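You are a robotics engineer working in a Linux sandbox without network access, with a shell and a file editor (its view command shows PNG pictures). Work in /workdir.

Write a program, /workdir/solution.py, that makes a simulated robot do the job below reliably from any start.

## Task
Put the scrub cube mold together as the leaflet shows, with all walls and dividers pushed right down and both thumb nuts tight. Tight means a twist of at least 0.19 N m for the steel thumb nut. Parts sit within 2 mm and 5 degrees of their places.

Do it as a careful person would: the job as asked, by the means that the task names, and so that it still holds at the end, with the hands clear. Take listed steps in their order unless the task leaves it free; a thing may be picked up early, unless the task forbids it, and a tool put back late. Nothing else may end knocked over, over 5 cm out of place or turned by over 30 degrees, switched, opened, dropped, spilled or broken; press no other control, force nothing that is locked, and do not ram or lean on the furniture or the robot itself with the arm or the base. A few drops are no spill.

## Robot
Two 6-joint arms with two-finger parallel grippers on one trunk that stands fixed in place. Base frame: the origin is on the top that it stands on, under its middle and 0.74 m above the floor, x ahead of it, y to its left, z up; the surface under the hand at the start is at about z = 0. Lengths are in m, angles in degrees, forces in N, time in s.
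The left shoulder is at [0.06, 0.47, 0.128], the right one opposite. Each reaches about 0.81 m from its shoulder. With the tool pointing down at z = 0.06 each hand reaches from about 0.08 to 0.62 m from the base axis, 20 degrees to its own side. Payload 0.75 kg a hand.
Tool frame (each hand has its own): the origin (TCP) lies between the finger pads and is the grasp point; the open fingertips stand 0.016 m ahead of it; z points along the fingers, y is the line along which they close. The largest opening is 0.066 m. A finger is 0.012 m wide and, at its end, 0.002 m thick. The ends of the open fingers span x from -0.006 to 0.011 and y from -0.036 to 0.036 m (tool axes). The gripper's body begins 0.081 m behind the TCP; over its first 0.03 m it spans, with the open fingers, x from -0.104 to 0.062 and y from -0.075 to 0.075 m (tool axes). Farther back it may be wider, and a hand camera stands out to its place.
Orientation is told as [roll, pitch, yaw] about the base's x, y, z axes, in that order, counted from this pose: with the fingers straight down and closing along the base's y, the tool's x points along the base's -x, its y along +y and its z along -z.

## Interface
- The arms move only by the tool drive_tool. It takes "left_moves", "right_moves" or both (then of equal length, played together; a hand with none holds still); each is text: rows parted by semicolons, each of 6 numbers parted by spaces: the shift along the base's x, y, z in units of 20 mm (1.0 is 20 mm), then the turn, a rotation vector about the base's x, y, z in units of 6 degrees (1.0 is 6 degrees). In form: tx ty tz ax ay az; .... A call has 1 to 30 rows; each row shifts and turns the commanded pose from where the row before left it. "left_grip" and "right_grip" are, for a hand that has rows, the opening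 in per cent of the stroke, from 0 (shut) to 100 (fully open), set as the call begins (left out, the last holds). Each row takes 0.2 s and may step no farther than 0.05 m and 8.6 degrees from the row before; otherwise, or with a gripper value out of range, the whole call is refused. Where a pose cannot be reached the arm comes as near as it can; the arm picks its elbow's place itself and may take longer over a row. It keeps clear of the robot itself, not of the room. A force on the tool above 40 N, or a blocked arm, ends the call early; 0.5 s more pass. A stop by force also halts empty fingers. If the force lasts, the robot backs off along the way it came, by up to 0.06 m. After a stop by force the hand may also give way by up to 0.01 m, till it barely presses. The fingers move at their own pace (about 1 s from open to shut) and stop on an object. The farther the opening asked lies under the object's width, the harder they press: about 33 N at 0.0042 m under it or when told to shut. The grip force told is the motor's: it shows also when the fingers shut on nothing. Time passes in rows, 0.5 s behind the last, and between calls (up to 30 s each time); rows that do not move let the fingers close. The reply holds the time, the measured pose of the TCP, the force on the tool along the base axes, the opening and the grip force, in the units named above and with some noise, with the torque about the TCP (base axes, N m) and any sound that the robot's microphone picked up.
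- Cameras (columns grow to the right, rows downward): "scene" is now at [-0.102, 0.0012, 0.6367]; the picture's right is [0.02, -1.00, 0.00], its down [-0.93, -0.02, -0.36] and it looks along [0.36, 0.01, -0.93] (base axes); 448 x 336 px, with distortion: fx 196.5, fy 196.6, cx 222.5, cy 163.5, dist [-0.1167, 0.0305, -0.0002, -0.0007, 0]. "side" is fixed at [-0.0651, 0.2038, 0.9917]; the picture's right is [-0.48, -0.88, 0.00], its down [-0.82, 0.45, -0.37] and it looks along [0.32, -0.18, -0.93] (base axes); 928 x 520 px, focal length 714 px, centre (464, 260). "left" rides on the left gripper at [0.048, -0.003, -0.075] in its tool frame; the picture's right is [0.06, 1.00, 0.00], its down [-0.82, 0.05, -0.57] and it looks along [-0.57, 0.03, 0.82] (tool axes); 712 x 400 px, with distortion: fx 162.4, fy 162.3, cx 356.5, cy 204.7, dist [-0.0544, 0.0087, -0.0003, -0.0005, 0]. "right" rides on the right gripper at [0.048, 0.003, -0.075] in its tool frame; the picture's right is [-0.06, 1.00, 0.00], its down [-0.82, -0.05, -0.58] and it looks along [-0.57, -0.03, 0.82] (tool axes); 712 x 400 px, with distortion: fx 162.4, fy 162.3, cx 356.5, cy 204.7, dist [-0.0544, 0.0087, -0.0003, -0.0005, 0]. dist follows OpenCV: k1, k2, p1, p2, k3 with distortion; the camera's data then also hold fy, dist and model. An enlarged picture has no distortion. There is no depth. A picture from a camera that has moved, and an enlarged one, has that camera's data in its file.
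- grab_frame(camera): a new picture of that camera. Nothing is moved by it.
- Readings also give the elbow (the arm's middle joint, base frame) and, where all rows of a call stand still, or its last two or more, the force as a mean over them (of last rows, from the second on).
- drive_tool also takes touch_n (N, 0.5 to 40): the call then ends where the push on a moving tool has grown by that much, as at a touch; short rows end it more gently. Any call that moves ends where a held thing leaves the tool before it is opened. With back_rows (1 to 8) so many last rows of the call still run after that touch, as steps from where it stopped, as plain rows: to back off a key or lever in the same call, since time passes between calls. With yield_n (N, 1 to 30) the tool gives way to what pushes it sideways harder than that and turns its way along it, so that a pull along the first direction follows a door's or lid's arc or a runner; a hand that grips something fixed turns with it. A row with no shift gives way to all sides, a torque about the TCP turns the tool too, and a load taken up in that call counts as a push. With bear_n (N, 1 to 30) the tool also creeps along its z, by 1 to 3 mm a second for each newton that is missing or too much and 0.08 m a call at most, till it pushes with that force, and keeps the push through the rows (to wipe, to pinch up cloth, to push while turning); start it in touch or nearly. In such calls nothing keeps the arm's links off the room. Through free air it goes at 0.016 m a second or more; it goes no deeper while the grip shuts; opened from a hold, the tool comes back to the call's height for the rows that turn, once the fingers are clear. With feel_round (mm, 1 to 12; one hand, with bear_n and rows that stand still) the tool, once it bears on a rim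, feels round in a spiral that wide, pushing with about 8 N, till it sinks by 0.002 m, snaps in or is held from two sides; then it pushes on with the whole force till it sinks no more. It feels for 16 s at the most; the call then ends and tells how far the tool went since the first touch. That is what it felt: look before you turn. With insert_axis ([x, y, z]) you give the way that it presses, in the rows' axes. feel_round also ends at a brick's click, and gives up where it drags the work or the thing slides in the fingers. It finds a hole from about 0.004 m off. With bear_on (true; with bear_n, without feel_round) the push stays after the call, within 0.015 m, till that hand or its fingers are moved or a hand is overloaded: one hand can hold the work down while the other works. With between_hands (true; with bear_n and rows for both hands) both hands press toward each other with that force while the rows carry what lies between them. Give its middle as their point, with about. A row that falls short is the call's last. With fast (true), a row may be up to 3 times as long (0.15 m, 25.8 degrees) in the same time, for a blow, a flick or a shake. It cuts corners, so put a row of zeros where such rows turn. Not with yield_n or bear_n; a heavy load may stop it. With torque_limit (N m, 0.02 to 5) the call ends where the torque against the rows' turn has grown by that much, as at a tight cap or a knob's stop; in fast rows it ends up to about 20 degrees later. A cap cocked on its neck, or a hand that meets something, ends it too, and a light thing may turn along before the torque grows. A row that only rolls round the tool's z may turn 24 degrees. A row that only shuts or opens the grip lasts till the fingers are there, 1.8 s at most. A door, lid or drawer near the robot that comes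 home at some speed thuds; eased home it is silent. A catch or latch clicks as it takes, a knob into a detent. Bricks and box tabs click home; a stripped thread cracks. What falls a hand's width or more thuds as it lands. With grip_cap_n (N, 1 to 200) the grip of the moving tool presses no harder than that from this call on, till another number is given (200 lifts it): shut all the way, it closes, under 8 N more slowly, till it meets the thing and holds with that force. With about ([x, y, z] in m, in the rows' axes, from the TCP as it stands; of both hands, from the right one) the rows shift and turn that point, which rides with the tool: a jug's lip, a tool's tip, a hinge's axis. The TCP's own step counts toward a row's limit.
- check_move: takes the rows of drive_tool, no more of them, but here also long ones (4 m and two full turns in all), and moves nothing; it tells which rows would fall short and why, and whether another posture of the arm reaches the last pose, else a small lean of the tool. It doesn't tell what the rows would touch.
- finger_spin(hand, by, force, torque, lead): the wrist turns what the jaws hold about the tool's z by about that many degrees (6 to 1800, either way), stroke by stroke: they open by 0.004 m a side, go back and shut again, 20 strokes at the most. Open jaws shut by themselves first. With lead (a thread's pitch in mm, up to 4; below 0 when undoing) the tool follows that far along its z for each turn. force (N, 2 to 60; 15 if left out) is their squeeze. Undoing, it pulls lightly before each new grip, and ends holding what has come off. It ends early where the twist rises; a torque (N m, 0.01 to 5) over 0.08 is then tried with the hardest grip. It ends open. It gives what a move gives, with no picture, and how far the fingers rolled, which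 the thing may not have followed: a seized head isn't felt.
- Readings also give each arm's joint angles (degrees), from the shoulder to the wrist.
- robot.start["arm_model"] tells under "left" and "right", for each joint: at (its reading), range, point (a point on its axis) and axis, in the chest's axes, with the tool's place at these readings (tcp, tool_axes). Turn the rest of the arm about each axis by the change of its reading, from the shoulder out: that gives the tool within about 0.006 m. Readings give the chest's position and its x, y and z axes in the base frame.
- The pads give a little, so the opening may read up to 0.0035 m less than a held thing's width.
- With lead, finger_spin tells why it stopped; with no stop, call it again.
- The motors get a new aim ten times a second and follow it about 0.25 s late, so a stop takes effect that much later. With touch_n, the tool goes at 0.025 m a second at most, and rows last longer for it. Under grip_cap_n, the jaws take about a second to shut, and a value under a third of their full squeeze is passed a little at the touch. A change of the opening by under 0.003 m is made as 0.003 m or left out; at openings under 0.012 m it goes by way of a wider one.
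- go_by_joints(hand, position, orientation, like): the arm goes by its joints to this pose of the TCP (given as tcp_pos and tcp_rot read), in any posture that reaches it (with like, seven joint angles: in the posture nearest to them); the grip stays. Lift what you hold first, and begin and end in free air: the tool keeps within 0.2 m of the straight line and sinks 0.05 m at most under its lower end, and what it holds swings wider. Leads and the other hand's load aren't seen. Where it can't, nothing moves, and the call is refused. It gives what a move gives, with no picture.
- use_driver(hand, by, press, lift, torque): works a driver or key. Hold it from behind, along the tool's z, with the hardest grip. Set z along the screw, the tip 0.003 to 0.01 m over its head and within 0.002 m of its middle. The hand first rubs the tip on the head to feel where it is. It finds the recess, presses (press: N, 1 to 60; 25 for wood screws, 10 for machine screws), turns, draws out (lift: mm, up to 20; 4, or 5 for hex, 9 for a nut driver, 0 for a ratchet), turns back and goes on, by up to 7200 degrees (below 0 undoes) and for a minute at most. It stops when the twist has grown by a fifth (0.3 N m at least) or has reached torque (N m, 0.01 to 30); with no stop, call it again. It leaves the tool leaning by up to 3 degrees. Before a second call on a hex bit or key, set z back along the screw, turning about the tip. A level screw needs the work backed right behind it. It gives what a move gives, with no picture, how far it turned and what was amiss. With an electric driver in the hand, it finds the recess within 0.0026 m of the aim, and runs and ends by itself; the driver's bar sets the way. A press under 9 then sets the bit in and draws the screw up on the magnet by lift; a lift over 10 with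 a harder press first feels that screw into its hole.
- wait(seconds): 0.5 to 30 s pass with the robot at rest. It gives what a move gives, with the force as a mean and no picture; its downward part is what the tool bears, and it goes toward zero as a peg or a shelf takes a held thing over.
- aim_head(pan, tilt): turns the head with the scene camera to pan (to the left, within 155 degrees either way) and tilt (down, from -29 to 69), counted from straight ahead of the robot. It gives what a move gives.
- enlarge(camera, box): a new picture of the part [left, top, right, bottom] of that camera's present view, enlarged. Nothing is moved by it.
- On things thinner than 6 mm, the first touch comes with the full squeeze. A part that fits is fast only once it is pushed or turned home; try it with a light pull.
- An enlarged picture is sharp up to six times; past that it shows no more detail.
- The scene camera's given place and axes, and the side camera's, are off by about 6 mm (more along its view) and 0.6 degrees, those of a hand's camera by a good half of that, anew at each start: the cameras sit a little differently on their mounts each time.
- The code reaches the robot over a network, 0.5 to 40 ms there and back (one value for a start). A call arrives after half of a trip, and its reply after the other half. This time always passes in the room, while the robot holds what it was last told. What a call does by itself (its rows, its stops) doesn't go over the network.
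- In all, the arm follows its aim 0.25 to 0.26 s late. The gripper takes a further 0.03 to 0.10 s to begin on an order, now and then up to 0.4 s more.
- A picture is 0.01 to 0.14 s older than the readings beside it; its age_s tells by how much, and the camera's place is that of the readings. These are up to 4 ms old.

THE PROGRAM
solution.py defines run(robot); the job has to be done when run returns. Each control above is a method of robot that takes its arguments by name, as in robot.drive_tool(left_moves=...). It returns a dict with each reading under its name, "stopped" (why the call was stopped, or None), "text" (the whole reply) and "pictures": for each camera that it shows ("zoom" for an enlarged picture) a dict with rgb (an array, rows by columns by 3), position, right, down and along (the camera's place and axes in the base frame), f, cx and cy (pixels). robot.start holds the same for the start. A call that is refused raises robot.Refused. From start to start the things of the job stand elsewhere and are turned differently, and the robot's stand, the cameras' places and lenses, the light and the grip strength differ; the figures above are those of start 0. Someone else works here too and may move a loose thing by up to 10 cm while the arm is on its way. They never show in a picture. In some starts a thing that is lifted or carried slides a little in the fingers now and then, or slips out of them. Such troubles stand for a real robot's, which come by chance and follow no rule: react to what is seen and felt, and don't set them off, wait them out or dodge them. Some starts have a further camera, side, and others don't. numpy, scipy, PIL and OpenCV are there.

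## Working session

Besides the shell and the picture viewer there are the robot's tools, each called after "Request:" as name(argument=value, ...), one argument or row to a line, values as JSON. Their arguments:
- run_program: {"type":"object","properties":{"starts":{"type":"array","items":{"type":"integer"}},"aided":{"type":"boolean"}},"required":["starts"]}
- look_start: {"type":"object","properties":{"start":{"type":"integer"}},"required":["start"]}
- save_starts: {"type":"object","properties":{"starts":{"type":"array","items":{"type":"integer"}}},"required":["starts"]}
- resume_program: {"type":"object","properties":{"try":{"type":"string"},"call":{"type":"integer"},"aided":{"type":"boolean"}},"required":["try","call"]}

Start 0 reads:
time: 0.0
left_tcp_pos: [0.3028, 0.1832, 0.2917]
left_tcp_rot: [0.7, 0.5, -0.1]
left_ft_force: [0.2, -0.4, 0.0]
left_ft_torque: [0.01, 0.05, 0.0]
left_width: 0.0659
left_grasp_force: 0.0
left_joint angles: [49.8, 5.3, 0.0, 71.1, -0.1, 104.4, 49.6]
left_elbow: [0.116, 0.4029, 0.421]
right_tcp_pos: [0.2784, -0.0773, 0.2694]
right_tcp_rot: [-0.8, 0.5, 0.2]
right_ft_force: [0.9, -0.8, 0.5]
right_ft_torque: [-0.04, 0.01, 0.0]
right_width: 0.0659
right_grasp_force: 0.1
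right_joint angles: [60.9, 21.3, 0.0, 52.6, 0.1, 107.0, 60.7]
right_elbow: [0.1399, -0.326, 0.386]
chest position: [0.0001, 0.0001, 0.1279]
chest axes: [[1.0, 0.0, 0.0], [0.0, 1.0, 0.0], [0.0, 0.0, 1.0]]
head pan, tilt: [1.2, 68.8]
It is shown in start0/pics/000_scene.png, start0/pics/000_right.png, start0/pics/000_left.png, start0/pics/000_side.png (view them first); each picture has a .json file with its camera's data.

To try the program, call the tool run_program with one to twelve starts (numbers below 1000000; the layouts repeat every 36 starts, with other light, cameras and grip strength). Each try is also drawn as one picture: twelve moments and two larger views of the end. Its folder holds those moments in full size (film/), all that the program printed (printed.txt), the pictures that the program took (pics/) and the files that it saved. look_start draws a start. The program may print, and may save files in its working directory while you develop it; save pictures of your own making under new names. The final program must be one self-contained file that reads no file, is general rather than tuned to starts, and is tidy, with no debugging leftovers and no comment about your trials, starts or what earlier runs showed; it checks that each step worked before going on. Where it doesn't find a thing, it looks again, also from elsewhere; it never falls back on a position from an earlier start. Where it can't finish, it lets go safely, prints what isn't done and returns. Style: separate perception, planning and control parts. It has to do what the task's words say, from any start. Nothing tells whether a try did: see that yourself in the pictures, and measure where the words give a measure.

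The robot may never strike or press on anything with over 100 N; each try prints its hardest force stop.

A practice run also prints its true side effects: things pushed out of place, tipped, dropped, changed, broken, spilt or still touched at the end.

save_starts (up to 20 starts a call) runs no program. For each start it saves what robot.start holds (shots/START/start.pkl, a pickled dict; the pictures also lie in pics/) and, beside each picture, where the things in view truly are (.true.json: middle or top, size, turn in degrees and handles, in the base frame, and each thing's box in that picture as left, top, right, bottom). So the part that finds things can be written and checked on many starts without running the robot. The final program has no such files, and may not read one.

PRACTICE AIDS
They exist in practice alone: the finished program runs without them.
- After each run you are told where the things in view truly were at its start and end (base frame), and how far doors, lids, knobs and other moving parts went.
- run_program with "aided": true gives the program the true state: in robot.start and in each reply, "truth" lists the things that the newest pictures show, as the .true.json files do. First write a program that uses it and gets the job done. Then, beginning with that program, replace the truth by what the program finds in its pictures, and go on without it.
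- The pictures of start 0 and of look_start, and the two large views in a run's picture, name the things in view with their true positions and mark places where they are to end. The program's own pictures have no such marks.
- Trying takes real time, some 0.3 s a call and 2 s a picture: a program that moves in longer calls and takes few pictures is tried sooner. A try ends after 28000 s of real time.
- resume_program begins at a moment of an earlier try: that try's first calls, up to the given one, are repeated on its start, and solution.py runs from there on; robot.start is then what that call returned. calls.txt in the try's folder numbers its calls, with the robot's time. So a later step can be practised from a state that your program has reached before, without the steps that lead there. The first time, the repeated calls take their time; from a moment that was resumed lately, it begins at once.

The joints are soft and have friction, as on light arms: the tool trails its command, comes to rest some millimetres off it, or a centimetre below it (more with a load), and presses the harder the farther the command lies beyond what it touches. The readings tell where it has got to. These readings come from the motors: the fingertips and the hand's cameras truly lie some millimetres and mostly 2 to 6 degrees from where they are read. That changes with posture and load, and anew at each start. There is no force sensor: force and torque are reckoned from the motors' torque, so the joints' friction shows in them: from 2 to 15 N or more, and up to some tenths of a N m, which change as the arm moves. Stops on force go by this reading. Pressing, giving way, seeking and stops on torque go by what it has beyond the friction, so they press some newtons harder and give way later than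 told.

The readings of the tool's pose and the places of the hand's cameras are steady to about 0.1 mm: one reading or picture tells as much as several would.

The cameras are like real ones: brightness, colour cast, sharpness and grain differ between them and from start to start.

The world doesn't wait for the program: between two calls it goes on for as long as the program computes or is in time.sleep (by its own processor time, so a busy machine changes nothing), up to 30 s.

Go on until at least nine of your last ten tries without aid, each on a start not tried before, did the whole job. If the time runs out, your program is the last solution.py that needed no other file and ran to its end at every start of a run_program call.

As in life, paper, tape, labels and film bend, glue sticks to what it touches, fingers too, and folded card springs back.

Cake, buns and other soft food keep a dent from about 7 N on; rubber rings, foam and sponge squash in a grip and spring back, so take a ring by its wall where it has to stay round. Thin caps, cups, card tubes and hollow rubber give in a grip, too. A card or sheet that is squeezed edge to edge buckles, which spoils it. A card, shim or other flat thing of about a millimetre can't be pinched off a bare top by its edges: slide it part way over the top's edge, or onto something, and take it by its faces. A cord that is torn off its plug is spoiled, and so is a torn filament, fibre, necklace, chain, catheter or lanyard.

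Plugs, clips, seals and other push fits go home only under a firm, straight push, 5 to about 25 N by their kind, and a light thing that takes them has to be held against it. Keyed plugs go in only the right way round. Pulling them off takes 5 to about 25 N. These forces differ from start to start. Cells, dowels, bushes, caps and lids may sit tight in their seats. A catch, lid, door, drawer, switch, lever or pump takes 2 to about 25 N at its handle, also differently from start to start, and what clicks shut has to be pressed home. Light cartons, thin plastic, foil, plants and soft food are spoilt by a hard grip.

```bash
cd /workdir && ls -laR . | head -50 && cat start0/pics/*.json; nproc; free -g; python3 --version
```

```text
.:
total 16
drwxr-xr-x  4 agent agent 4096 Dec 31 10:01 .
drwxr-xr-x 22 root  root  4096 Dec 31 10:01 ..
drwxr-xr-x  2 agent agent 4096 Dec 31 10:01 pics
drwxr-xr-x  3 agent agent 4096 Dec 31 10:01 start0

./pics:
total 8
drwxr-xr-x 2 agent agent 4096 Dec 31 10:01 .
drwxr-xr-x 4 agent agent 4096 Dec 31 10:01 ..

./start0:
total 12
drwxr-xr-x 3 agent agent 4096 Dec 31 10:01 .
drwxr-xr-x 4 agent agent 4096 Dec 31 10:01 ..
drwxr-xr-x 2 agent agent 4096 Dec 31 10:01 pics

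./start0/pics:
total 1680
drwxr-xr-x 2 agent agent   4096 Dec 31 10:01 .
drwxr-xr-x 3 agent agent   4096 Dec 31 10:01 ..
-rw-r--r-- 1 agent agent    277 Jan  1  1970 000_left.json
-rw-r--r-- 1 agent agent 375007 Jan  1  1970 000_left.png
-rw-r--r-- 1 agent agent    280 Jan  1  1970 000_right.json
-rw-r--r-- 1 agent agent 402653 Jan  1  1970 000_right.png
-rw-r--r-- 1 agent agent    276 Jan  1  1970 000_scene.json
-rw-r--r-- 1 agent agent 264810 Jan  1  1970 000_scene.png
-rw-r--r-- 1 agent agent    199 Jan  1  1970 000_side.json
-rw-r--r-- 1 agent agent 646310 Jan  1  1970 000_side.png
{"position": [0.2557, 0.1794, 0.367], "right": [-0.0573, 0.9983, 0.0129], "down": [0.8222, 0.0398, 0.5677], "along": [0.5662, 0.0431, -0.8231], "f": 162.4, "cx": 356.5, "cy": 204.7, "fy": 162.3, "dist": [-0.0544, 0.0087, -0.0003, -0.0005, 0], "model": "radial", "age_s": 0.043}{"position": [0.231, -0.0736, 0.3439], "right": [0.0562, 0.9983, -0.0142], "down": [0.8216, -0.0381, 0.5688], "along": [0.5673, -0.0437, -0.8224], "f": 162.4, "cx": 356.5, "cy": 204.7, "fy": 162.3, "dist": [-0.0544, 0.0087, -0.0003, -0.0005, 0], "model": "radial", "age_s": 0.042}{"position": [-0.102, 0.0012, 0.6367], "right": [0.0205, -0.9998, 0.0], "down": [-0.9318, -0.0191, -0.3624], "along": [0.3623, 0.0074, -0.932], "f": 196.5, "cx": 222.5, "cy": 163.5, "fy": 196.6, "dist": [-0.1167, 0.0305, -0.0002, -0.0007, 0], "model": "radial", "age_s": 0.03}{"position": [-0.0651, 0.2038, 0.9917], "right": [-0.4798, -0.8774, 0.0], "down": [-0.8162, 0.4463, -0.3668], "along": [0.3219, -0.176, -0.9303], "f": 714.3, "cx": 464.0, "cy": 260.0, "age_s": 0.028}2
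               total        used        free      shared  buff/cache   available
Mem:               3           0           3           0           0           3
Swap:              0           0           0
Python 3.13.15
```

View /workdir/start0/pics/000_scene.png

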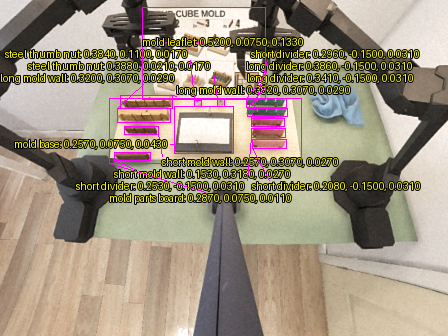

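View /workdir/start0/pics/000_right.png

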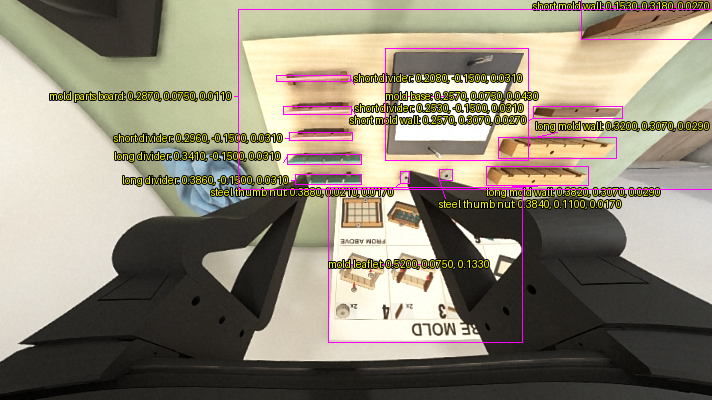

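View /workdir/start0/pics/000_left.png

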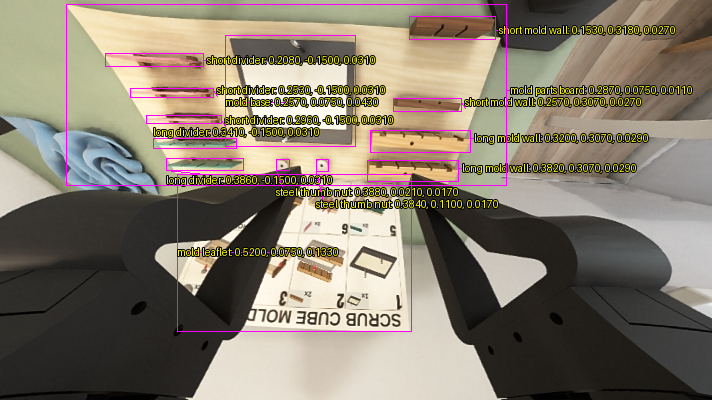

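View /workdir/start0/pics/000_side.png

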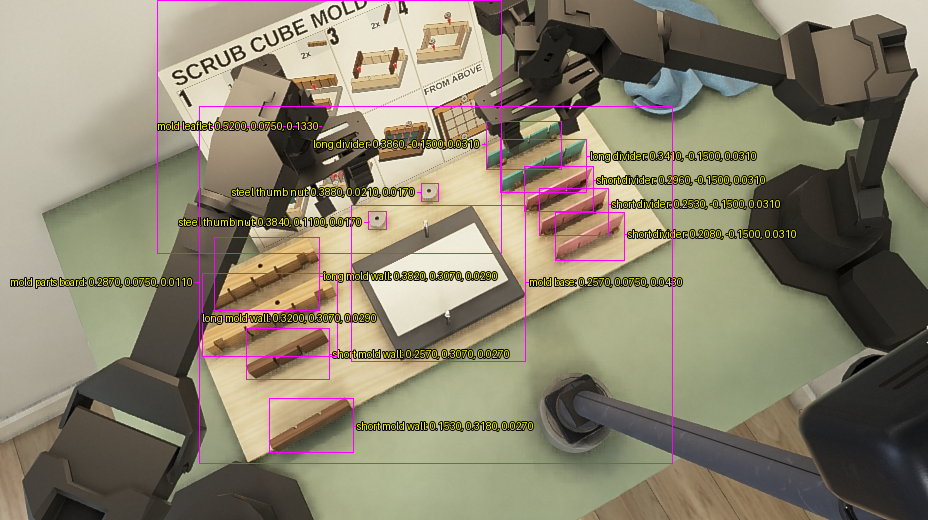

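Request:
save_starts(
  starts=[0,1,2,3,4,5,6,7,8,9,10,11,12,13,14,15,16,17,18,19],
)

```text
shots/0: start.pkl, pics/000_scene.true.json, pics/000_right.true.json, pics/000_left.true.json, pics/000_side.true.json
shots/1: start.pkl, pics/000_scene.true.json, pics/000_right.true.json, pics/000_left.true.json, pics/000_side.true.json
shots/2: start.pkl, pics/000_scene.true.json, pics/000_right.true.json, pics/000_left.true.json, pics/000_side.true.json
shots/3: start.pkl, pics/000_scene.true.json, pics/000_right.true.json, pics/000_left.true.json, pics/000_side.true.json
shots/4: start.pkl, pics/000_scene.true.json, pics/000_right.true.json, pics/000_left.true.json, pics/000_side.true.json
shots/5: start.pkl, pics/000_scene.true.json, pics/000_right.true.json, pics/000_left.true.json, pics/000_side.true.json
shots/6: start.pkl, pics/000_scene.true.json, pics/000_right.true.json, pics/000_left.true.json, pics/000_side.true.json
shots/7: start.pkl, pics/000_scene.true.json, pics/000_right.true.json, pics/000_left.true.json, pics/000_side.true.json
shots/8: start.pkl, pics/000_scene.true.json, pics/000_right.true.json, pics/000_left.true.json, pics/000_side.true.json
shots/9: start.pkl, pics/000_scene.true.json, pics/000_right.true.json, pics/000_left.true.json, pics/000_side.true.json
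shots/10: start.pkl, pics/000_scene.true.json, pics/000_right.true.json, pics/000_left.true.json, pics/000_side.true.json
shots/11: start.pkl, pics/000_scene.true.json, pics/000_right.true.json, pics/000_left.true.json, pics/000_side.true.json
shots/12: start.pkl, pics/000_scene.true.json, pics/000_right.true.json, pics/000_left.true.json, pics/000_side.true.json
shots/13: start.pkl, pics/000_scene.true.json, pics/000_right.true.json, pics/000_left.true.json, pics/000_side.true.json
shots/14: start.pkl, pics/000_scene.true.json, pics/000_right.true.json, pics/000_left.true.json, pics/000_side.true.json
shots/15: start.pkl, pics/000_scene.true.json, pics/000_right.true.json, pics/000_left.true.json, pics/000_side.true.json
shots/16: start.pkl, pics/000_scene.true.json, pics/000_right.true.json, pics/000_left.true.json, pics/000_side.true.json
shots/17: start.pkl, pics/000_scene.true.json, pics/000_right.true.json, pics/000_left.true.json, pics/000_side.true.json
shots/18: start.pkl, pics/000_scene.true.json, pics/000_right.true.json, pics/000_left.true.json, pics/000_side.true.json
shots/19: start.pkl, pics/000_scene.true.json, pics/000_right.true.json, pics/000_left.true.json, pics/000_side.true.json
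```

Request:
save_starts(
  starts=[20,21,22,23,24,25,26,27,28,29,30,31,32,33,34,35],
)

```text
shots/20: start.pkl, pics/000_scene.true.json, pics/000_right.true.json, pics/000_left.true.json, pics/000_side.true.json
shots/21: start.pkl, pics/000_scene.true.json, pics/000_right.true.json, pics/000_left.true.json, pics/000_side.true.json
shots/22: start.pkl, pics/000_scene.true.json, pics/000_right.true.json, pics/000_left.true.json, pics/000_side.true.json
shots/23: start.pkl, pics/000_scene.true.json, pics/000_right.true.json, pics/000_left.true.json, pics/000_side.true.json
shots/24: start.pkl, pics/000_scene.true.json, pics/000_right.true.json, pics/000_left.true.json, pics/000_side.true.json
shots/25: start.pkl, pics/000_scene.true.json, pics/000_right.true.json, pics/000_left.true.json, pics/000_side.true.json
shots/26: start.pkl, pics/000_scene.true.json, pics/000_right.true.json, pics/000_left.true.json, pics/000_side.true.json
shots/27: start.pkl, pics/000_scene.true.json, pics/000_right.true.json, pics/000_left.true.json, pics/000_side.true.json
shots/28: start.pkl, pics/000_scene.true.json, pics/000_right.true.json, pics/000_left.true.json, pics/000_side.true.json
shots/29: start.pkl, pics/000_scene.true.json, pics/000_right.true.json, pics/000_left.true.json, pics/000_side.true.json
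shots/30: start.pkl, pics/000_scene.true.json, pics/000_right.true.json, pics/000_left.true.json, pics/000_side.true.json
shots/31: start.pkl, pics/000_scene.true.json, pics/000_right.true.json, pics/000_left.true.json, pics/000_side.true.json
shots/32: start.pkl, pics/000_scene.true.json, pics/000_right.true.json, pics/000_left.true.json, pics/000_side.true.json
shots/33: start.pkl, pics/000_scene.true.json, pics/000_right.true.json, pics/000_left.true.json, pics/000_side.true.json
shots/34: start.pkl, pics/000_scene.true.json, pics/000_right.true.json, pics/000_left.true.json, pics/000_side.true.json
shots/35: start.pkl, pics/000_scene.true.json, pics/000_right.true.json, pics/000_left.true.json, pics/000_side.true.json
```

```bash
cd /workdir && ls shots/0/pics; cat shots/0/pics/000_side.true.json; echo; python3 -c "
import pickle
d=pickle.load(open('shots/0/start.pkl','rb'))
for k,v in d.items():
    if k=='pictures':
        for c,p in v.items(): print(c,{a:(b if a!='rgb' else b.shape) for a,b in p.items()})
    else: print(k,v)
"; pip list 2>/dev/null
```

```text
000_left.json
000_left.png
000_left.true.json
000_right.json
000_right.png
000_right.true.json
000_scene.json
000_scene.png
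000_scene.true.json
000_side.json
000_side.png
000_side.true.json
{"time_s": 0.0, "things": [{"name": "long mold wall", "centre": [0.382, 0.307, 0.029], "size": [0.188, 0.024, 0.04], "yaw": -90.0, "tilt": 0, "foot_top_z": [0.009, 0.049], "box": [214, 237, 319, 310]}, {"name": "short mold wall", "centre": [0.257, 0.307, 0.027], "size": [0.111, 0.012, 0.036], "yaw": -90.0, "tilt": 0, "foot_top_z": [0.009, 0.045], "box": [246, 328, 329, 379]}, {"name": "long divider", "centre": [0.341, -0.15, 0.031], "size": [0.144, 0.003, 0.044], "yaw": -90.0, "tilt": 2, "foot_top_z": [0.009, 0.053], "box": [500, 139, 586, 192]}, {"name": "long mold wall", "centre": [0.32, 0.307, 0.029], "size": [0.188, 0.024, 0.04], "yaw": -90.0, "tilt": 0, "foot_top_z": [0.009, 0.049], "box": [202, 273, 337, 356]}, {"name": "short mold wall", "centre": [0.153, 0.318, 0.027], "size": [0.111, 0.012, 0.036], "yaw": 92.0, "tilt": 0, "foot_top_z": [0.009, 0.045], "box": [269, 398, 353, 452]}, {"name": "long divider", "centre": [0.386, -0.15, 0.031], "size": [0.144, 0.003, 0.044], "yaw": -90.0, "tilt": 2, "foot_top_z": [0.009, 0.053], "box": [486, 121, 561, 169]}, {"name": "short divider", "centre": [0.208, -0.15, 0.031], "size": [0.111, 0.003, 0.044], "yaw": -90.0, "tilt": 3, "foot_top_z": [0.009, 0.053], "box": [555, 212, 624, 260]}, {"name": "short divider", "centre": [0.253, -0.15, 0.031], "size": [0.111, 0.003, 0.044], "yaw": -90.0, "tilt": 3, "foot_top_z": [0.009, 0.053], "box": [539, 188, 608, 235]}, {"name": "short divider", "centre": [0.296, -0.15, 0.031], "size": [0.111, 0.003, 0.044], "yaw": -90.0, "tilt": 3, "foot_top_z": [0.009, 0.053], "box": [524, 166, 593, 211]}, {"name": "steel thumb nut", "centre": [0.388, 0.021, 0.017], "size": [0.026, 0.026, 0.016], "yaw": -74.0, "tilt": 0, "foot_top_z": [0.009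, 0.025], "box": [421, 183, 438, 201]}, {"name": "steel thumb nut", "centre": [0.384, 0.11, 0.017], "size": [0.026, 0.026, 0.016], "yaw": 0.0, "tilt": 0, "foot_top_z": [0.009, 0.025], "box": [368, 211, 386, 229]}, {"name": "mold base", "centre": [0.257, 0.075, 0.043], "size": [0.2, 0.16, 0.068], "yaw": -90.0, "tilt": 0, "foot_top_z": [0.009, 0.077], "box": [351, 205, 525, 361]}, {"name": "mold parts board", "centre": [0.287, 0.075, 0.011], "size": [0.68, 0.27, 0.021], "yaw": -90.0, "tilt": 0, "foot_top_z": [0.0, 0.021], "box": [199, 106, 672, 463]}, {"name": "mold leaflet", "centre": [0.52, 0.075, 0.133], "size": [0.42, 0.193, 0.265], "yaw": -90.0, "tilt": 0, "foot_top_z": [0.0, 0.265], "box": [157, 0, 501, 253]}]}
stopped None
text time: 0.0
left_tcp_pos: [0.3028, 0.1832, 0.2917]
left_tcp_rot: [0.7, 0.5, -0.1]
left_ft_force: [0.2, -0.4, 0.0]
left_ft_torque: [0.01, 0.05, 0.0]
left_width: 0.0659
left_grasp_force: 0.0
left_joint angles: [49.8, 5.3, 0.0, 71.1, -0.1, 104.4, 49.6]
left_elbow: [0.116, 0.4029, 0.421]
right_tcp_pos: [0.2784, -0.0773, 0.2694]
right_tcp_rot: [-0.8, 0.5, 0.2]
right_ft_force: [0.9, -0.8, 0.5]
right_ft_torque: [-0.04, 0.01, 0.0]
right_width: 0.0659
right_grasp_force: 0.1
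right_joint angles: [60.9, 21.3, 0.0, 52.6, 0.1, 107.0, 60.7]
right_elbow: [0.1399, -0.326, 0.386]
chest position: [0.0001, 0.0001, 0.1279]
chest axes: [[1.0, 0.0, 0.0], [0.0, 1.0, 0.0], [0.0, 0.0, 1.0]]
head pan, tilt: [1.2, 68.8]
time 0.0
left_tcp_pos [0.3028, 0.1832, 0.2917]
left_tcp_rot [0.7, 0.5, -0.1]
left_ft_force [0.2, -0.4, 0.0]
left_ft_torque [0.01, 0.05, 0.0]
left_width 0.0659
left_grasp_force 0.0
left_joint angles [49.8, 5.3, 0.0, 71.1, -0.1, 104.4, 49.6]
left_elbow [0.116, 0.4029, 0.421]
right_tcp_pos [0.2784, -0.0773, 0.2694]
right_tcp_rot [-0.8, 0.5, 0.2]
right_ft_force [0.9, -0.8, 0.5]
right_ft_torque [-0.04, 0.01, 0.0]
right_width 0.0659
right_grasp_force 0.1
right_joint angles [60.9, 21.3, 0.0, 52.6, 0.1, 107.0, 60.7]
right_elbow [0.1399, -0.326, 0.386]
chest position [0.0001, 0.0001, 0.1279]
chest axes [[1.0, 0.0, 0.0], [0.0, 1.0, 0.0], [0.0, 0.0, 1.0]]
head pan, tilt [1.2, 68.8]
scene {'position': array([-0.102 ,  0.0012,  0.6367]), 'right': array([ 0.0205, -0.9998,  0.    ]), 'down': array([-0.9318, -0.0191, -0.3624]), 'along': array([ 0.3623,  0.0074, -0.932 ]), 'f': 196.5, 'cx': 222.5, 'cy': 163.5, 'fy': 196.6, 'dist': array([-0.1167,  0.0305, -0.0002, -0.0007,  0.    ]), 'model': 'radial', 'age_s': 0.03, 'rgb': (336, 448, 3)}
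right {'position': array([ 0.231 , -0.0736,  0.3439]), 'right': array([ 0.0562,  0.9983, -0.0142]), 'down': array([ 0.8216, -0.0381,  0.5688]), 'along': array([ 0.5673, -0.0437, -0.8224]), 'f': 162.4, 'cx': 356.5, 'cy': 204.7, 'fy': 162.3, 'dist': array([-0.0544,  0.0087, -0.0003, -0.0005,  0.    ]), 'model': 'radial', 'age_s': 0.042, 'rgb': (400, 712, 3)}
left {'position': array([0.2557, 0.1794, 0.367 ]), 'right': array([-0.0573,  0.9983,  0.0129]), 'down': array([0.8222, 0.0398, 0.5677]), 'along': array([ 0.5662,  0.0431, -0.8231]), 'f': 162.4, 'cx': 356.5, 'cy': 204.7, 'fy': 162.3, 'dist': array([-0.0544,  0.0087, -0.0003, -0.0005,  0.    ]), 'model': 'radial', 'age_s': 0.043, 'rgb': (400, 712, 3)}
side {'position': array([-0.0651,  0.2038,  0.9917]), 'right': array([-0.4798, -0.8774,  0.    ]), 'down': array([-0.8162,  0.4463, -0.3668]), 'along': array([ 0.3219, -0.176 , -0.9303]), 'f': 714.3, 'cx': 464.0, 'cy': 260.0, 'age_s': 0.028, 'rgb': (520, 928, 3)}
arm_model {'left': {'at': [49.78, 5.35, 0.0, 71.13, -0.06, 104.45, 49.57], 'range': [[-175.0, 175.0], [-104.0, 70.0], [0.0, 0.0], [2.0, 178.0], [-175.0, 175.0], [-105.0, 126.0], [-175.0, 175.0]], 'point': [[0.06, 0.47, -0.048], [0.06, 0.47, 0.0], [0.06, 0.47, 0.0], [0.1163, 0.4034, 0.2932], [0.2419, 0.2549, 0.34], [0.3047, 0.1807, 0.3633], [0.3037, 0.182, 0.2586]], 'axis': [[0.0, 0.0, -1.0], [0.7636, 0.6457, 0.0], [0.0, 0.0, 0.0], [0.7636, 0.6457, 0.0], [-0.6278, 0.7424, -0.2339], [0.7634, 0.6459, 0.001], [0.0096, -0.0129, 0.9999]], 'slides': [False, False, False, False, False, False, False], 'tcp': [0.3029, 0.1832, 0.1636], 'tool_axes': [[-1.0, 0.0025, 0.0088], [0.0026, 0.9999, 0.0129], [-0.0088, 0.0129, -0.9999]]}, 'right': {'at': [60.91, 21.28, 0.0, 52.6, 0.06, 107.05, 60.67], 'range': [[-175.0, 175.0], [-104.0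, 70.0], [0.0, 0.0], [2.0, 178.0], [-175.0, 175.0], [-105.0, 126.0], [-175.0, 175.0]], 'point': [[0.06, -0.47, -0.048], [0.06, -0.47, 0.0], [0.06, -0.47, 0.0], [0.1399, -0.3264, 0.258], [0.2334, -0.1585, 0.3135], [0.2801, -0.0745, 0.3412], [0.2792, -0.076, 0.2365]], 'axis': [[0.0, 0.0, 1.0], [-0.8738, 0.4863, 0.0], [0.0, 0.0, 0.0], [-0.8738, 0.4863, 0.0], [0.4671, 0.8395, 0.2776], [-0.874, 0.486, 0.001], [-0.0087, -0.0137, -0.9999]], 'slides': [False, False, False, False, False, False, False], 'tcp': [0.2784, -0.0773, 0.1415], 'tool_axes': [[-1.0, -0.0035, 0.008], [-0.0036, 0.9999, -0.0137], [-0.0079, -0.0137, -0.9999]]}}
```

View /workdir/shots/0/pics/000_side.png

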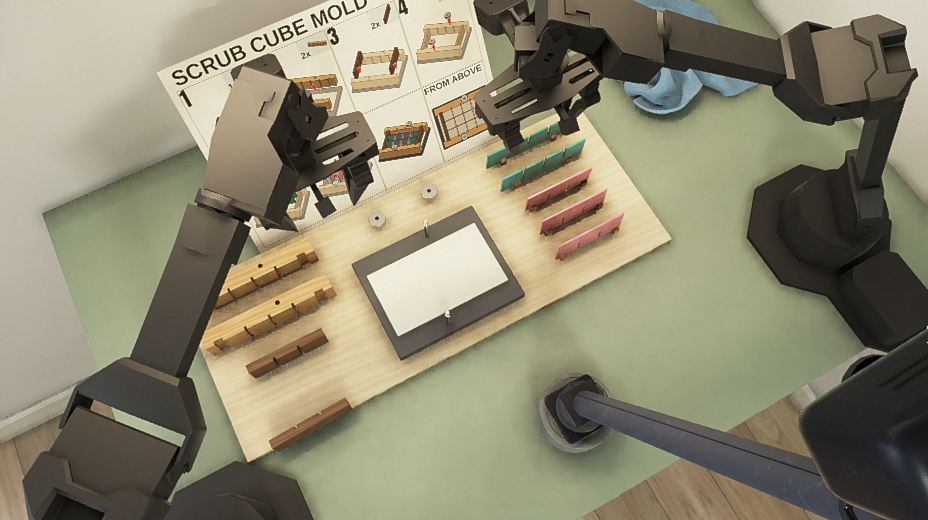

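```bash
cd /workdir && python3 -c "
import json,pickle,glob
for s in range(36):
    T={}
    for f in glob.glob(f'shots/{s}/pics/*.true.json'):
        for t in json.load(open(f))['things']:
            T[(t['name'],tuple(t['centre']))]=t
    d=pickle.load(open(f'shots/{s}/start.pkl','rb'))
    print('==',s,list(d['pictures']),d['left_tcp_pos'],d['right_tcp_pos'],d['chest position'],d['pictures']['scene']['position'],d['head pan, tilt'])
    if s<8:
      for k in sorted(T):
        t=T[k]; print('   ',t['name'],t['centre'],t['size'],t['yaw'],t['tilt'])
    else:
      for k in sorted(T):
        t=T[k]
        if t['name'] in('mold base',) : print('   ',t['name'],t['centre'],t['size'],t['yaw'],t['tilt'], len(T))
"
python3 -c "
from PIL import Image
for k in range(3):
    W=Image.new('RGB',(464*4,260*3))
    for i in range(12):
        W.paste(Image.open(f'/workdir/shots/{k*12+i}/pics/000_side.png').resize((464,260)),(464*(i%4),260*(i//4)))
    W.save(f'/tmp/m{k}.png')
"
```

```text
== 0 ['scene', 'right', 'left', 'side'] [0.3028, 0.1832, 0.2917] [0.2784, -0.0773, 0.2694] [0.0001, 0.0001, 0.1279] [-0.102   0.0012  0.6367] [1.2, 68.8]
    long divider [0.341, -0.15, 0.031] [0.144, 0.003, 0.044] -90.0 2
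    long divider [0.386, -0.15, 0.031] [0.144, 0.003, 0.044] -90.0 2
    long mold wall [0.32, 0.307, 0.029] [0.188, 0.024, 0.04] -90.0 0
    long mold wall [0.382, 0.307, 0.029] [0.188, 0.024, 0.04] -90.0 0
    mold base [0.257, 0.075, 0.043] [0.2, 0.16, 0.068] -90.0 0
    mold leaflet [0.52, 0.075, 0.133] [0.42, 0.193, 0.265] -90.0 0
    mold parts board [0.287, 0.075, 0.011] [0.68, 0.27, 0.021] -90.0 0
    short divider [0.208, -0.15, 0.031] [0.111, 0.003, 0.044] -90.0 3
    short divider [0.253, -0.15, 0.031] [0.111, 0.003, 0.044] -90.0 3
    short divider [0.296, -0.15, 0.031] [0.111, 0.003, 0.044] -90.0 3
    short mold wall [0.153, 0.318, 0.027] [0.111, 0.012, 0.036] 92.0 0
    short mold wall [0.257, 0.307, 0.027] [0.111, 0.012, 0.036] -90.0 0
    steel thumb nut [0.384, 0.11, 0.017] [0.026, 0.026, 0.016] 0.0 0
    steel thumb nut [0.388, 0.021, 0.017] [0.026, 0.026, 0.016] -74.0 0
== 1 ['scene', 'right', 'left', 'side'] [0.3361, 0.2481, 0.246] [0.2853, -0.0457, 0.2614] [-0.0, 0.0001, 0.1282] [-0.0882  0.0095  0.6494] [7.5, 57.6]
    long divider [0.391, -0.15, 0.031] [0.144, 0.003, 0.044] -90.0 2
    long divider [0.436, -0.15, 0.031] [0.144, 0.003, 0.044] -90.0 2
    long mold wall [0.37, 0.307, 0.029] [0.188, 0.024, 0.04] -90.0 0
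    long mold wall [0.432, 0.307, 0.029] [0.188, 0.024, 0.04] -90.0 0
    mold base [0.307, 0.075, 0.043] [0.2, 0.16, 0.068] -90.0 0
    mold leaflet [0.578, 0.076, 0.133] [0.42, 0.193, 0.265] -92.0 0
    mold parts board [0.337, 0.075, 0.011] [0.68, 0.27, 0.021] -90.0 0
    short divider [0.258, -0.15, 0.031] [0.111, 0.003, 0.044] -90.0 3
    short divider [0.303, -0.15, 0.031] [0.111, 0.003, 0.044] -90.0 3
    short divider [0.346, -0.15, 0.031] [0.111, 0.003, 0.044] -90.0 3
    short mold wall [0.21, 0.347, 0.027] [0.111, 0.012, 0.036] -35.0 0
    short mold wall [0.307, 0.307, 0.027] [0.111, 0.012, 0.036] -90.0 0
    steel thumb nut [0.434, 0.04, 0.017] [0.026, 0.026, 0.016] 0.0 0
    steel thumb nut [0.445, 0.143, 0.017] [0.026, 0.026, 0.016] 83.0 0
== 2 ['scene', 'right', 'left', 'side'] [0.3651, 0.201, 0.2243] [0.3439, -0.0784, 0.2232] [0.0001, -0.0, 0.128] [-0.086   0.0124  0.6523] [9.5, 55.4]
    long divider [0.341, -0.15, 0.031] [0.144, 0.003, 0.044] -90.0 2
    long divider [0.386, -0.15, 0.031] [0.144, 0.003, 0.044] -90.0 2
    long mold wall [0.32, 0.307, 0.029] [0.188, 0.024, 0.04] -90.0 0
    long mold wall [0.382, 0.307, 0.029] [0.188, 0.024, 0.04] -90.0 0
    mold base [0.257, 0.075, 0.043] [0.2, 0.16, 0.068] -90.0 0
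    mold leaflet [0.52, 0.075, 0.133] [0.42, 0.193, 0.265] -90.0 0
    mold parts board [0.287, 0.075, 0.011] [0.68, 0.27, 0.021] -90.0 0
    short divider [0.208, -0.15, 0.031] [0.111, 0.003, 0.044] -90.0 3
    short divider [0.253, -0.15, 0.031] [0.111, 0.003, 0.044] -90.0 3
    short divider [0.296, -0.15, 0.031] [0.111, 0.003, 0.044] -90.0 3
    short mold wall [0.029, 0.197, 0.018] [0.111, 0.012, 0.036] -87.0 0
    short mold wall [0.257, 0.307, 0.027] [0.111, 0.012, 0.036] -90.0 0
    steel thumb nut [0.385, 0.168, 0.017] [0.026, 0.026, 0.016] -22.0 0
    steel thumb nut [0.395, 0.029, 0.017] [0.026, 0.026, 0.016] 163.0 0
== 3 ['scene', 'right', 'left', 'side'] [0.2918, 0.2004, 0.3078] [0.3971, -0.47, 0.3023] [-0.0001, 0.0, 0.1282] [-0.0975  0.0071  0.6405] [6.4, 65.2]
    long divider [0.341, -0.15, 0.031] [0.144, 0.003, 0.044] -90.0 2
    long divider [0.386, -0.15, 0.031] [0.144, 0.003, 0.044] -90.0 2
    long mold wall [0.32, 0.307, 0.029] [0.188, 0.024, 0.04] -90.0 0
    long mold wall [0.382, 0.307, 0.029] [0.188, 0.024, 0.04] -90.0 0
    mold base [0.257, 0.075, 0.043] [0.2, 0.16, 0.068] -90.0 0
    mold leaflet [0.526, 0.092, 0.133] [0.42, 0.193, 0.265] -91.0 0
    mold parts board [0.287, 0.075, 0.011] [0.68, 0.27, 0.021] -90.0 0
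    short divider [0.208, -0.15, 0.031] [0.111, 0.003, 0.044] -90.0 3
    short divider [0.253, -0.15, 0.031] [0.111, 0.003, 0.044] -90.0 3
    short divider [0.296, -0.15, 0.031] [0.111, 0.003, 0.044] -90.0 3
    short mold wall [0.175, 0.355, 0.027] [0.111, 0.012, 0.036] 165.0 0
    short mold wall [0.257, 0.307, 0.027] [0.111, 0.012, 0.036] -90.0 0
    steel thumb nut [0.371, 0.084, 0.017] [0.026, 0.026, 0.016] -108.0 0
    steel thumb nut [0.388, 0.134, 0.017] [0.026, 0.026, 0.016] -121.0 0
== 4 ['scene', 'right', 'left', 'side'] [0.359, 0.2126, 0.2241] [0.2809, -0.0641, 0.2584] [0.0001, -0.0001, 0.1281] [-0.0816  0.017   0.659 ] [12.2, 50.5]
    long divider [0.341, -0.15, 0.031] [0.144, 0.003, 0.044] -90.0 2
    long divider [0.386, -0.15, 0.031] [0.144, 0.003, 0.044] -90.0 2
    long mold wall [0.32, 0.307, 0.029] [0.188, 0.024, 0.04] -90.0 0
    long mold wall [0.382, 0.307, 0.029] [0.188, 0.024, 0.04] -90.0 0
    mold base [0.257, 0.075, 0.043] [0.2, 0.16, 0.068] -90.0 0
    mold leaflet [0.52, 0.075, 0.133] [0.42, 0.193, 0.265] -90.0 0
    mold parts board [0.287, 0.075, 0.011] [0.68, 0.27, 0.021] -90.0 0
    short divider [0.208, -0.15, 0.031] [0.111, 0.003, 0.044] -90.0 3
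    short divider [0.253, -0.15, 0.031] [0.111, 0.003, 0.044] -90.0 3
    short divider [0.296, -0.15, 0.031] [0.111, 0.003, 0.044] -90.0 3
    short mold wall [0.165, 0.299, 0.027] [0.111, 0.012, 0.036] 101.0 0
    short mold wall [0.257, 0.307, 0.027] [0.111, 0.012, 0.036] -90.0 0
    steel thumb nut [0.384, 0.04, 0.017] [0.026, 0.026, 0.016] 0.0 0
    steel thumb nut [0.384, 0.11, 0.017] [0.026, 0.026, 0.016] 0.0 0
== 5 ['scene', 'right', 'left', 'side'] [0.3491, 0.229, 0.2243] [0.3454, -0.0738, 0.2231] [0.0002, 0.0001, 0.128] [-0.0931  0.0106  0.6446] [9.0, 61.5]
    long divider [0.391, -0.15, 0.031] [0.144, 0.003, 0.044] -90.0 2
    long divider [0.436, -0.15, 0.031] [0.144, 0.003, 0.044] -90.0 2
    long mold wall [0.37, 0.307, 0.029] [0.188, 0.024, 0.04] -90.0 0
    long mold wall [0.432, 0.307, 0.029] [0.188, 0.024, 0.04] -90.0 0
    mold base [0.307, 0.075, 0.043] [0.2, 0.16, 0.068] -90.0 0
    mold leaflet [0.581, 0.092, 0.133] [0.42, 0.193, 0.265] -91.0 0
    mold parts board [0.337, 0.075, 0.011] [0.68, 0.27, 0.021] -90.0 0
    short divider [0.258, -0.15, 0.031] [0.111, 0.003, 0.044] -90.0 3
    short divider [0.303, -0.15, 0.031] [0.111, 0.003, 0.044] -90.0 3
    short divider [0.346, -0.15, 0.031] [0.111, 0.003, 0.044] -90.0 3
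    short mold wall [0.163, 0.326, 0.023] [0.111, 0.012, 0.036] -166.0 6
    short mold wall [0.324, 0.292, 0.027] [0.111, 0.012, 0.036] -99.0 0
    steel thumb nut [0.427, 0.023, 0.017] [0.026, 0.026, 0.016] 21.0 0
    steel thumb nut [0.433, 0.088, 0.017] [0.026, 0.026, 0.016] -124.0 0
== 6 ['scene', 'right', 'left', 'side'] [0.3655, 0.2016, 0.2245] [0.349, -0.0537, 0.2228] [-0.0, 0.0, 0.128] [-0.0918  0.0338  0.6536] [26.4, 54.4]
    long divider [0.391, -0.15, 0.031] [0.144, 0.003, 0.044] -90.0 2
    long divider [0.436, -0.15, 0.031] [0.144, 0.003, 0.044] -90.0 2
    long mold wall [0.37, 0.307, 0.029] [0.188, 0.024, 0.04] -90.0 0
    long mold wall [0.432, 0.307, 0.029] [0.188, 0.024, 0.04] -90.0 0
    mold base [0.307, 0.075, 0.043] [0.2, 0.16, 0.068] -90.0 0
    mold leaflet [0.575, 0.079, 0.133] [0.42, 0.193, 0.265] -89.0 0
    mold parts board [0.337, 0.075, 0.011] [0.68, 0.27, 0.021] -90.0 0
    short divider [0.258, -0.15, 0.031] [0.111, 0.003, 0.044] -90.0 3
    short divider [0.303, -0.15, 0.031] [0.111, 0.003, 0.044] -90.0 3
    short divider [0.346, -0.15, 0.031] [0.111, 0.003, 0.044] -90.0 3
    short mold wall [0.176, 0.373, 0.024] [0.111, 0.012, 0.036] 29.0 7
    short mold wall [0.307, 0.297, 0.027] [0.111, 0.012, 0.036] -94.0 0
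    steel thumb nut [0.434, 0.04, 0.017] [0.026, 0.026, 0.016] 0.0 0
    steel thumb nut [0.434, 0.11, 0.017] [0.026, 0.026, 0.016] 0.0 0
== 7 ['scene', 'right', 'left', 'side'] [0.3405, 0.2428, 0.2733] [0.3489, -0.0572, 0.2232] [-0.0002, -0.0001, 0.128] [-0.0819  0.0205  0.6596] [14.7, 50.1]
    long divider [0.391, -0.15, 0.031] [0.144, 0.003, 0.044] -90.0 2
    long divider [0.436, -0.15, 0.031] [0.144, 0.003, 0.044] -90.0 2
    long mold wall [0.37, 0.307, 0.029] [0.188, 0.024, 0.04] -90.0 0
    long mold wall [0.432, 0.307, 0.029] [0.188, 0.024, 0.04] -90.0 0
    mold base [0.307, 0.075, 0.043] [0.2, 0.16, 0.068] -90.0 0
    mold leaflet [0.57, 0.075, 0.133] [0.42, 0.193, 0.265] -90.0 0
    mold parts board [0.337, 0.075, 0.011] [0.68, 0.27, 0.021] -90.0 0
    short divider [0.258, -0.15, 0.031] [0.111, 0.003, 0.044] -90.0 3
    short divider [0.303, -0.15, 0.031] [0.111, 0.003, 0.044] -90.0 3
    short divider [0.346, -0.15, 0.031] [0.111, 0.003, 0.044] -90.0 3
    short mold wall [0.18, 0.305, 0.024] [0.111, 0.012, 0.036] 18.0 7
    short mold wall [0.285, 0.286, 0.027] [0.111, 0.012, 0.036] 77.0 0
    steel thumb nut [0.434, 0.04, 0.017] [0.026, 0.026, 0.016] 0.0 0
    steel thumb nut [0.434, 0.11, 0.017] [0.026, 0.026, 0.016] 0.0 0
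== 8 ['scene', 'right', 'left', 'side'] [0.3907, 0.3032, 0.2589] [0.343, -0.0818, 0.2234] [-0.0001, 0.0001, 0.1282] [-0.0822  0.0114  0.6567] [8.3, 52.1]
    mold base [0.257, 0.075, 0.043] [0.2, 0.16, 0.068] -90.0 0 14
== 9 ['scene', 'right', 'left', 'side'] [0.4198, 0.3386, 0.2459] [0.3438, -0.0796, 0.2233] [0.0, -0.0, 0.1279] [-0.085   0.0258  0.6576] [18.9, 51.4]
    mold base [0.257, 0.075, 0.043] [0.2, 0.16, 0.068] -90.0 0 14
== 10 ['scene', 'right', 'left', 'side'] [0.3946, 0.3673, 0.2248] [0.3496, -0.0508, 0.2223] [-0.0001, 0.0001, 0.128] [-0.0931  0.0124  0.645 ] [10.5, 61.3]
    mold base [0.307, 0.125, 0.043] [0.2, 0.16, 0.068] -90.0 0 14
== 11 ['scene', 'right', 'left', 'side'] [0.3297, 0.2578, 0.285] [0.3469, -0.067, 0.223] [-0.0, -0.0, 0.1281] [-9.500e-02 -5.000e-04  6.423e-01] [-0.4, 63.5]
    mold base [0.257, 0.075, 0.043] [0.2, 0.16, 0.068] -90.0 0 14
== 12 ['scene', 'right', 'left', 'side'] [0.3938, 0.3187, 0.225] [0.3955, -0.4701, 0.219] [0.0, -0.0, 0.1281] [-0.0869  0.0063  0.6504] [4.9, 56.8]
    mold base [0.257, 0.075, 0.043] [0.2, 0.16, 0.068] -90.0 0 14
== 13 ['scene', 'right', 'left', 'side'] [0.2876, 0.2057, 0.2931] [0.3376, -0.1018, 0.2235] [0.0002, 0.0, 0.128] [-0.0805  0.0113  0.659 ] [8.1, 50.4]
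    mold base [0.257, 0.075, 0.043] [0.2, 0.16, 0.068] -90.0 0 14
== 14 ['scene', 'right', 'left', 'side'] [0.3434, 0.2384, 0.225] [0.3499, -0.0465, 0.2226] [-0.0001, -0.0001, 0.1282] [-0.09    0.0127  0.6482] [10.3, 58.7]
    mold base [0.257, 0.075, 0.043] [0.2, 0.16, 0.068] -90.0 0 14
== 15 ['scene', 'right', 'left', 'side'] [0.2786, 0.2183, 0.2923] [0.3517, -0.0322, 0.2222] [-0.0, -0.0001, 0.1281] [-0.0893  0.0302  0.6546] [23.1, 53.7]
    mold base [0.307, 0.125, 0.043] [0.2, 0.16, 0.068] -90.0 0 14
== 16 ['scene', 'right', 'left', 'side'] [0.4177, 0.3241, 0.225] [0.3377, -0.1012, 0.2236] [-0.0001, -0.0002, 0.1279] [-0.102   0.0032  0.6367] [3.1, 68.8]
    mold base [0.257, 0.075, 0.043] [0.2, 0.16, 0.068] -90.0 0 14
== 17 ['scene', 'right', 'left', 'side'] [0.2892, 0.2042, 0.2865] [0.2882, -0.0217, 0.2229] [-0.0001, 0.0001, 0.128] [-0.0892  0.0149  0.6495] [11.9, 57.6]
    mold base [0.307, 0.125, 0.043] [0.2, 0.16, 0.068] -90.0 0 14
== 18 ['scene', 'right', 'left', 'side'] [0.2932, 0.1985, 0.3037] [0.2813, -0.0642, 0.2676] [0.0, 0.0001, 0.1278] [-0.094   0.0261  0.648 ] [21.6, 58.8]
    mold base [0.257, 0.075, 0.043] [0.2, 0.16, 0.068] -90.0 0 14
== 19 ['scene', 'right', 'left', 'side'] [0.3081, 0.1737, 0.2827] [0.3441, -0.0792, 0.2231] [0.0, -0.0001, 0.128] [-0.096   0.0125  0.6424] [11.0, 63.5]
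    mold base [0.257, 0.075, 0.043] [0.2, 0.16, 0.068] -90.0 0 14
== 20 ['scene', 'right', 'left', 'side'] [0.3311, 0.2555, 0.2251] [0.34, -0.0936, 0.2235] [-0.0, 0.0001, 0.1279] [-0.0991  0.0169  0.6407] [15.6, 65.0]
    mold base [0.257, 0.075, 0.043] [0.2, 0.16, 0.068] -90.0 0 14
== 21 ['scene', 'right', 'left', 'side'] [0.2933, 0.1979, 0.2804] [0.2776, -0.0778, 0.2582] [0.0001, 0.0001, 0.128] [-0.0955  0.0165  0.6436] [14.3, 62.4]
    mold base [0.257, 0.075, 0.043] [0.2, 0.16, 0.068] -90.0 0 14
== 22 ['scene', 'right', 'left', 'side'] [0.3024, 0.1822, 0.246] [0.3405, -0.0933, 0.2235] [-0.0, -0.0, 0.1281] [-0.0985  0.0163  0.641 ] [14.8, 64.7]
    mold base [0.257, 0.075, 0.043] [0.2, 0.16, 0.068] -90.0 0 14
== 23 ['scene', 'right', 'left', 'side'] [0.3363, 0.2474, 0.2255] [0.2803, -0.0651, 0.2568] [0.0001, -0.0001, 0.1279] [-0.0928  0.0128  0.6453] [10.8, 61.0]
    mold base [0.257, 0.075, 0.043] [0.2, 0.16, 0.068] -90.0 0 14
== 24 ['scene', 'right', 'left', 'side'] [0.3408, 0.3502, 0.2624] [0.2872, -0.029, 0.2687] [0.0001, -0.0001, 0.128] [-0.0908  0.0295  0.6525] [23.1, 55.2]
    mold base [0.307, 0.125, 0.043] [0.2, 0.16, 0.068] -90.0 0 14
== 25 ['scene', 'right', 'left', 'side'] [0.3691, 0.1948, 0.2242] [0.3362, -0.1067, 0.2236] [-0.0001, 0.0001, 0.1279] [-0.0854  0.0215  0.6555] [16.1, 53.0]
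    mold base [0.257, 0.075, 0.043] [0.2, 0.16, 0.068] -90.0 0 14
== 26 ['scene', 'right', 'left', 'side'] [0.2975, 0.2936, 0.3503] [0.2891, 0.0003, 0.2223] [-0.0, -0.0001, 0.128] [-0.0803  0.0254  0.6639] [17.7, 47.0]
    mold base [0.307, 0.125, 0.043] [0.2, 0.16, 0.068] -90.0 0 14
== 27 ['scene', 'right', 'left', 'side'] [0.3911, 0.4026, 0.2585] [0.347, -0.0656, 0.2232] [0.0, -0.0001, 0.128] [-0.0763  0.0158  0.6664] [10.7, 45.3]
    mold base [0.307, 0.125, 0.043] [0.2, 0.16, 0.068] -90.0 0 14
== 28 ['scene', 'right', 'left', 'side'] [0.2777, 0.2194, 0.2957] [0.2889, 0.0037, 0.2223] [-0.0, 0.0001, 0.1281] [-0.0935  0.0288  0.6495] [23.3, 57.6]
    mold base [0.307, 0.125, 0.043] [0.2, 0.16, 0.068] -90.0 0 14
== 29 ['scene', 'right', 'left', 'side'] [0.2994, 0.1871, 0.2742] [0.3329, -0.1179, 0.2451] [-0.0001, -0.0001, 0.128] [-0.0869  0.0127  0.6513] [9.8, 56.2]
    mold base [0.307, 0.075, 0.043] [0.2, 0.16, 0.068] -90.0 0 14
== 30 ['scene', 'right', 'left', 'side'] [0.3367, 0.3037, 0.2748] [0.3497, -0.0473, 0.2228] [-0.0, 0.0001, 0.1281] [-0.0991  0.0293  0.6446] [25.7, 61.6]
    mold base [0.307, 0.125, 0.043] [0.2, 0.16, 0.068] -90.0 0 14
== 31 ['scene', 'right', 'left', 'side'] [0.2917, 0.3006, 0.3517] [0.3956, -0.4712, 0.203] [0.0, 0.0, 0.1279] [-0.0823  0.0249  0.6608] [17.8, 49.1]
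    mold base [0.307, 0.125, 0.043] [0.2, 0.16, 0.068] -90.0 0 14
== 32 ['scene', 'right', 'left', 'side'] [0.2686, 0.2305, 0.3322] [0.3489, -0.0552, 0.2233] [0.0001, -0.0001, 0.1281] [-0.092   0.0021  0.6449] [1.8, 61.3]
    mold base [0.307, 0.125, 0.043] [0.2, 0.16, 0.068] -90.0 0 14
== 33 ['scene', 'right', 'left', 'side'] [0.3085, 0.1728, 0.2712] [0.3484, -0.0572, 0.2228] [-0.0002, 0.0001, 0.1278] [-0.0915  0.0159  0.6472] [13.1, 59.4]
    mold base [0.307, 0.075, 0.043] [0.2, 0.16, 0.068] -90.0 0 14
== 34 ['scene', 'right', 'left', 'side'] [0.342, 0.2393, 0.2249] [0.3323, -0.1165, 0.2236] [-0.0, 0.0001, 0.1281] [-0.0908  0.0159  0.6478] [12.9, 58.9]
    mold base [0.257, 0.075, 0.043] [0.2, 0.16, 0.068] -90.0 0 14
== 35 ['scene', 'right', 'left', 'side'] [0.3444, 0.2361, 0.2606] [0.3412, -0.0872, 0.2235] [0.0001, 0.0001, 0.128] [-0.101   0.0125  0.6385] [11.9, 67.1]
    mold base [0.257, 0.075, 0.043] [0.2, 0.16, 0.068] -90.0 0 14
```

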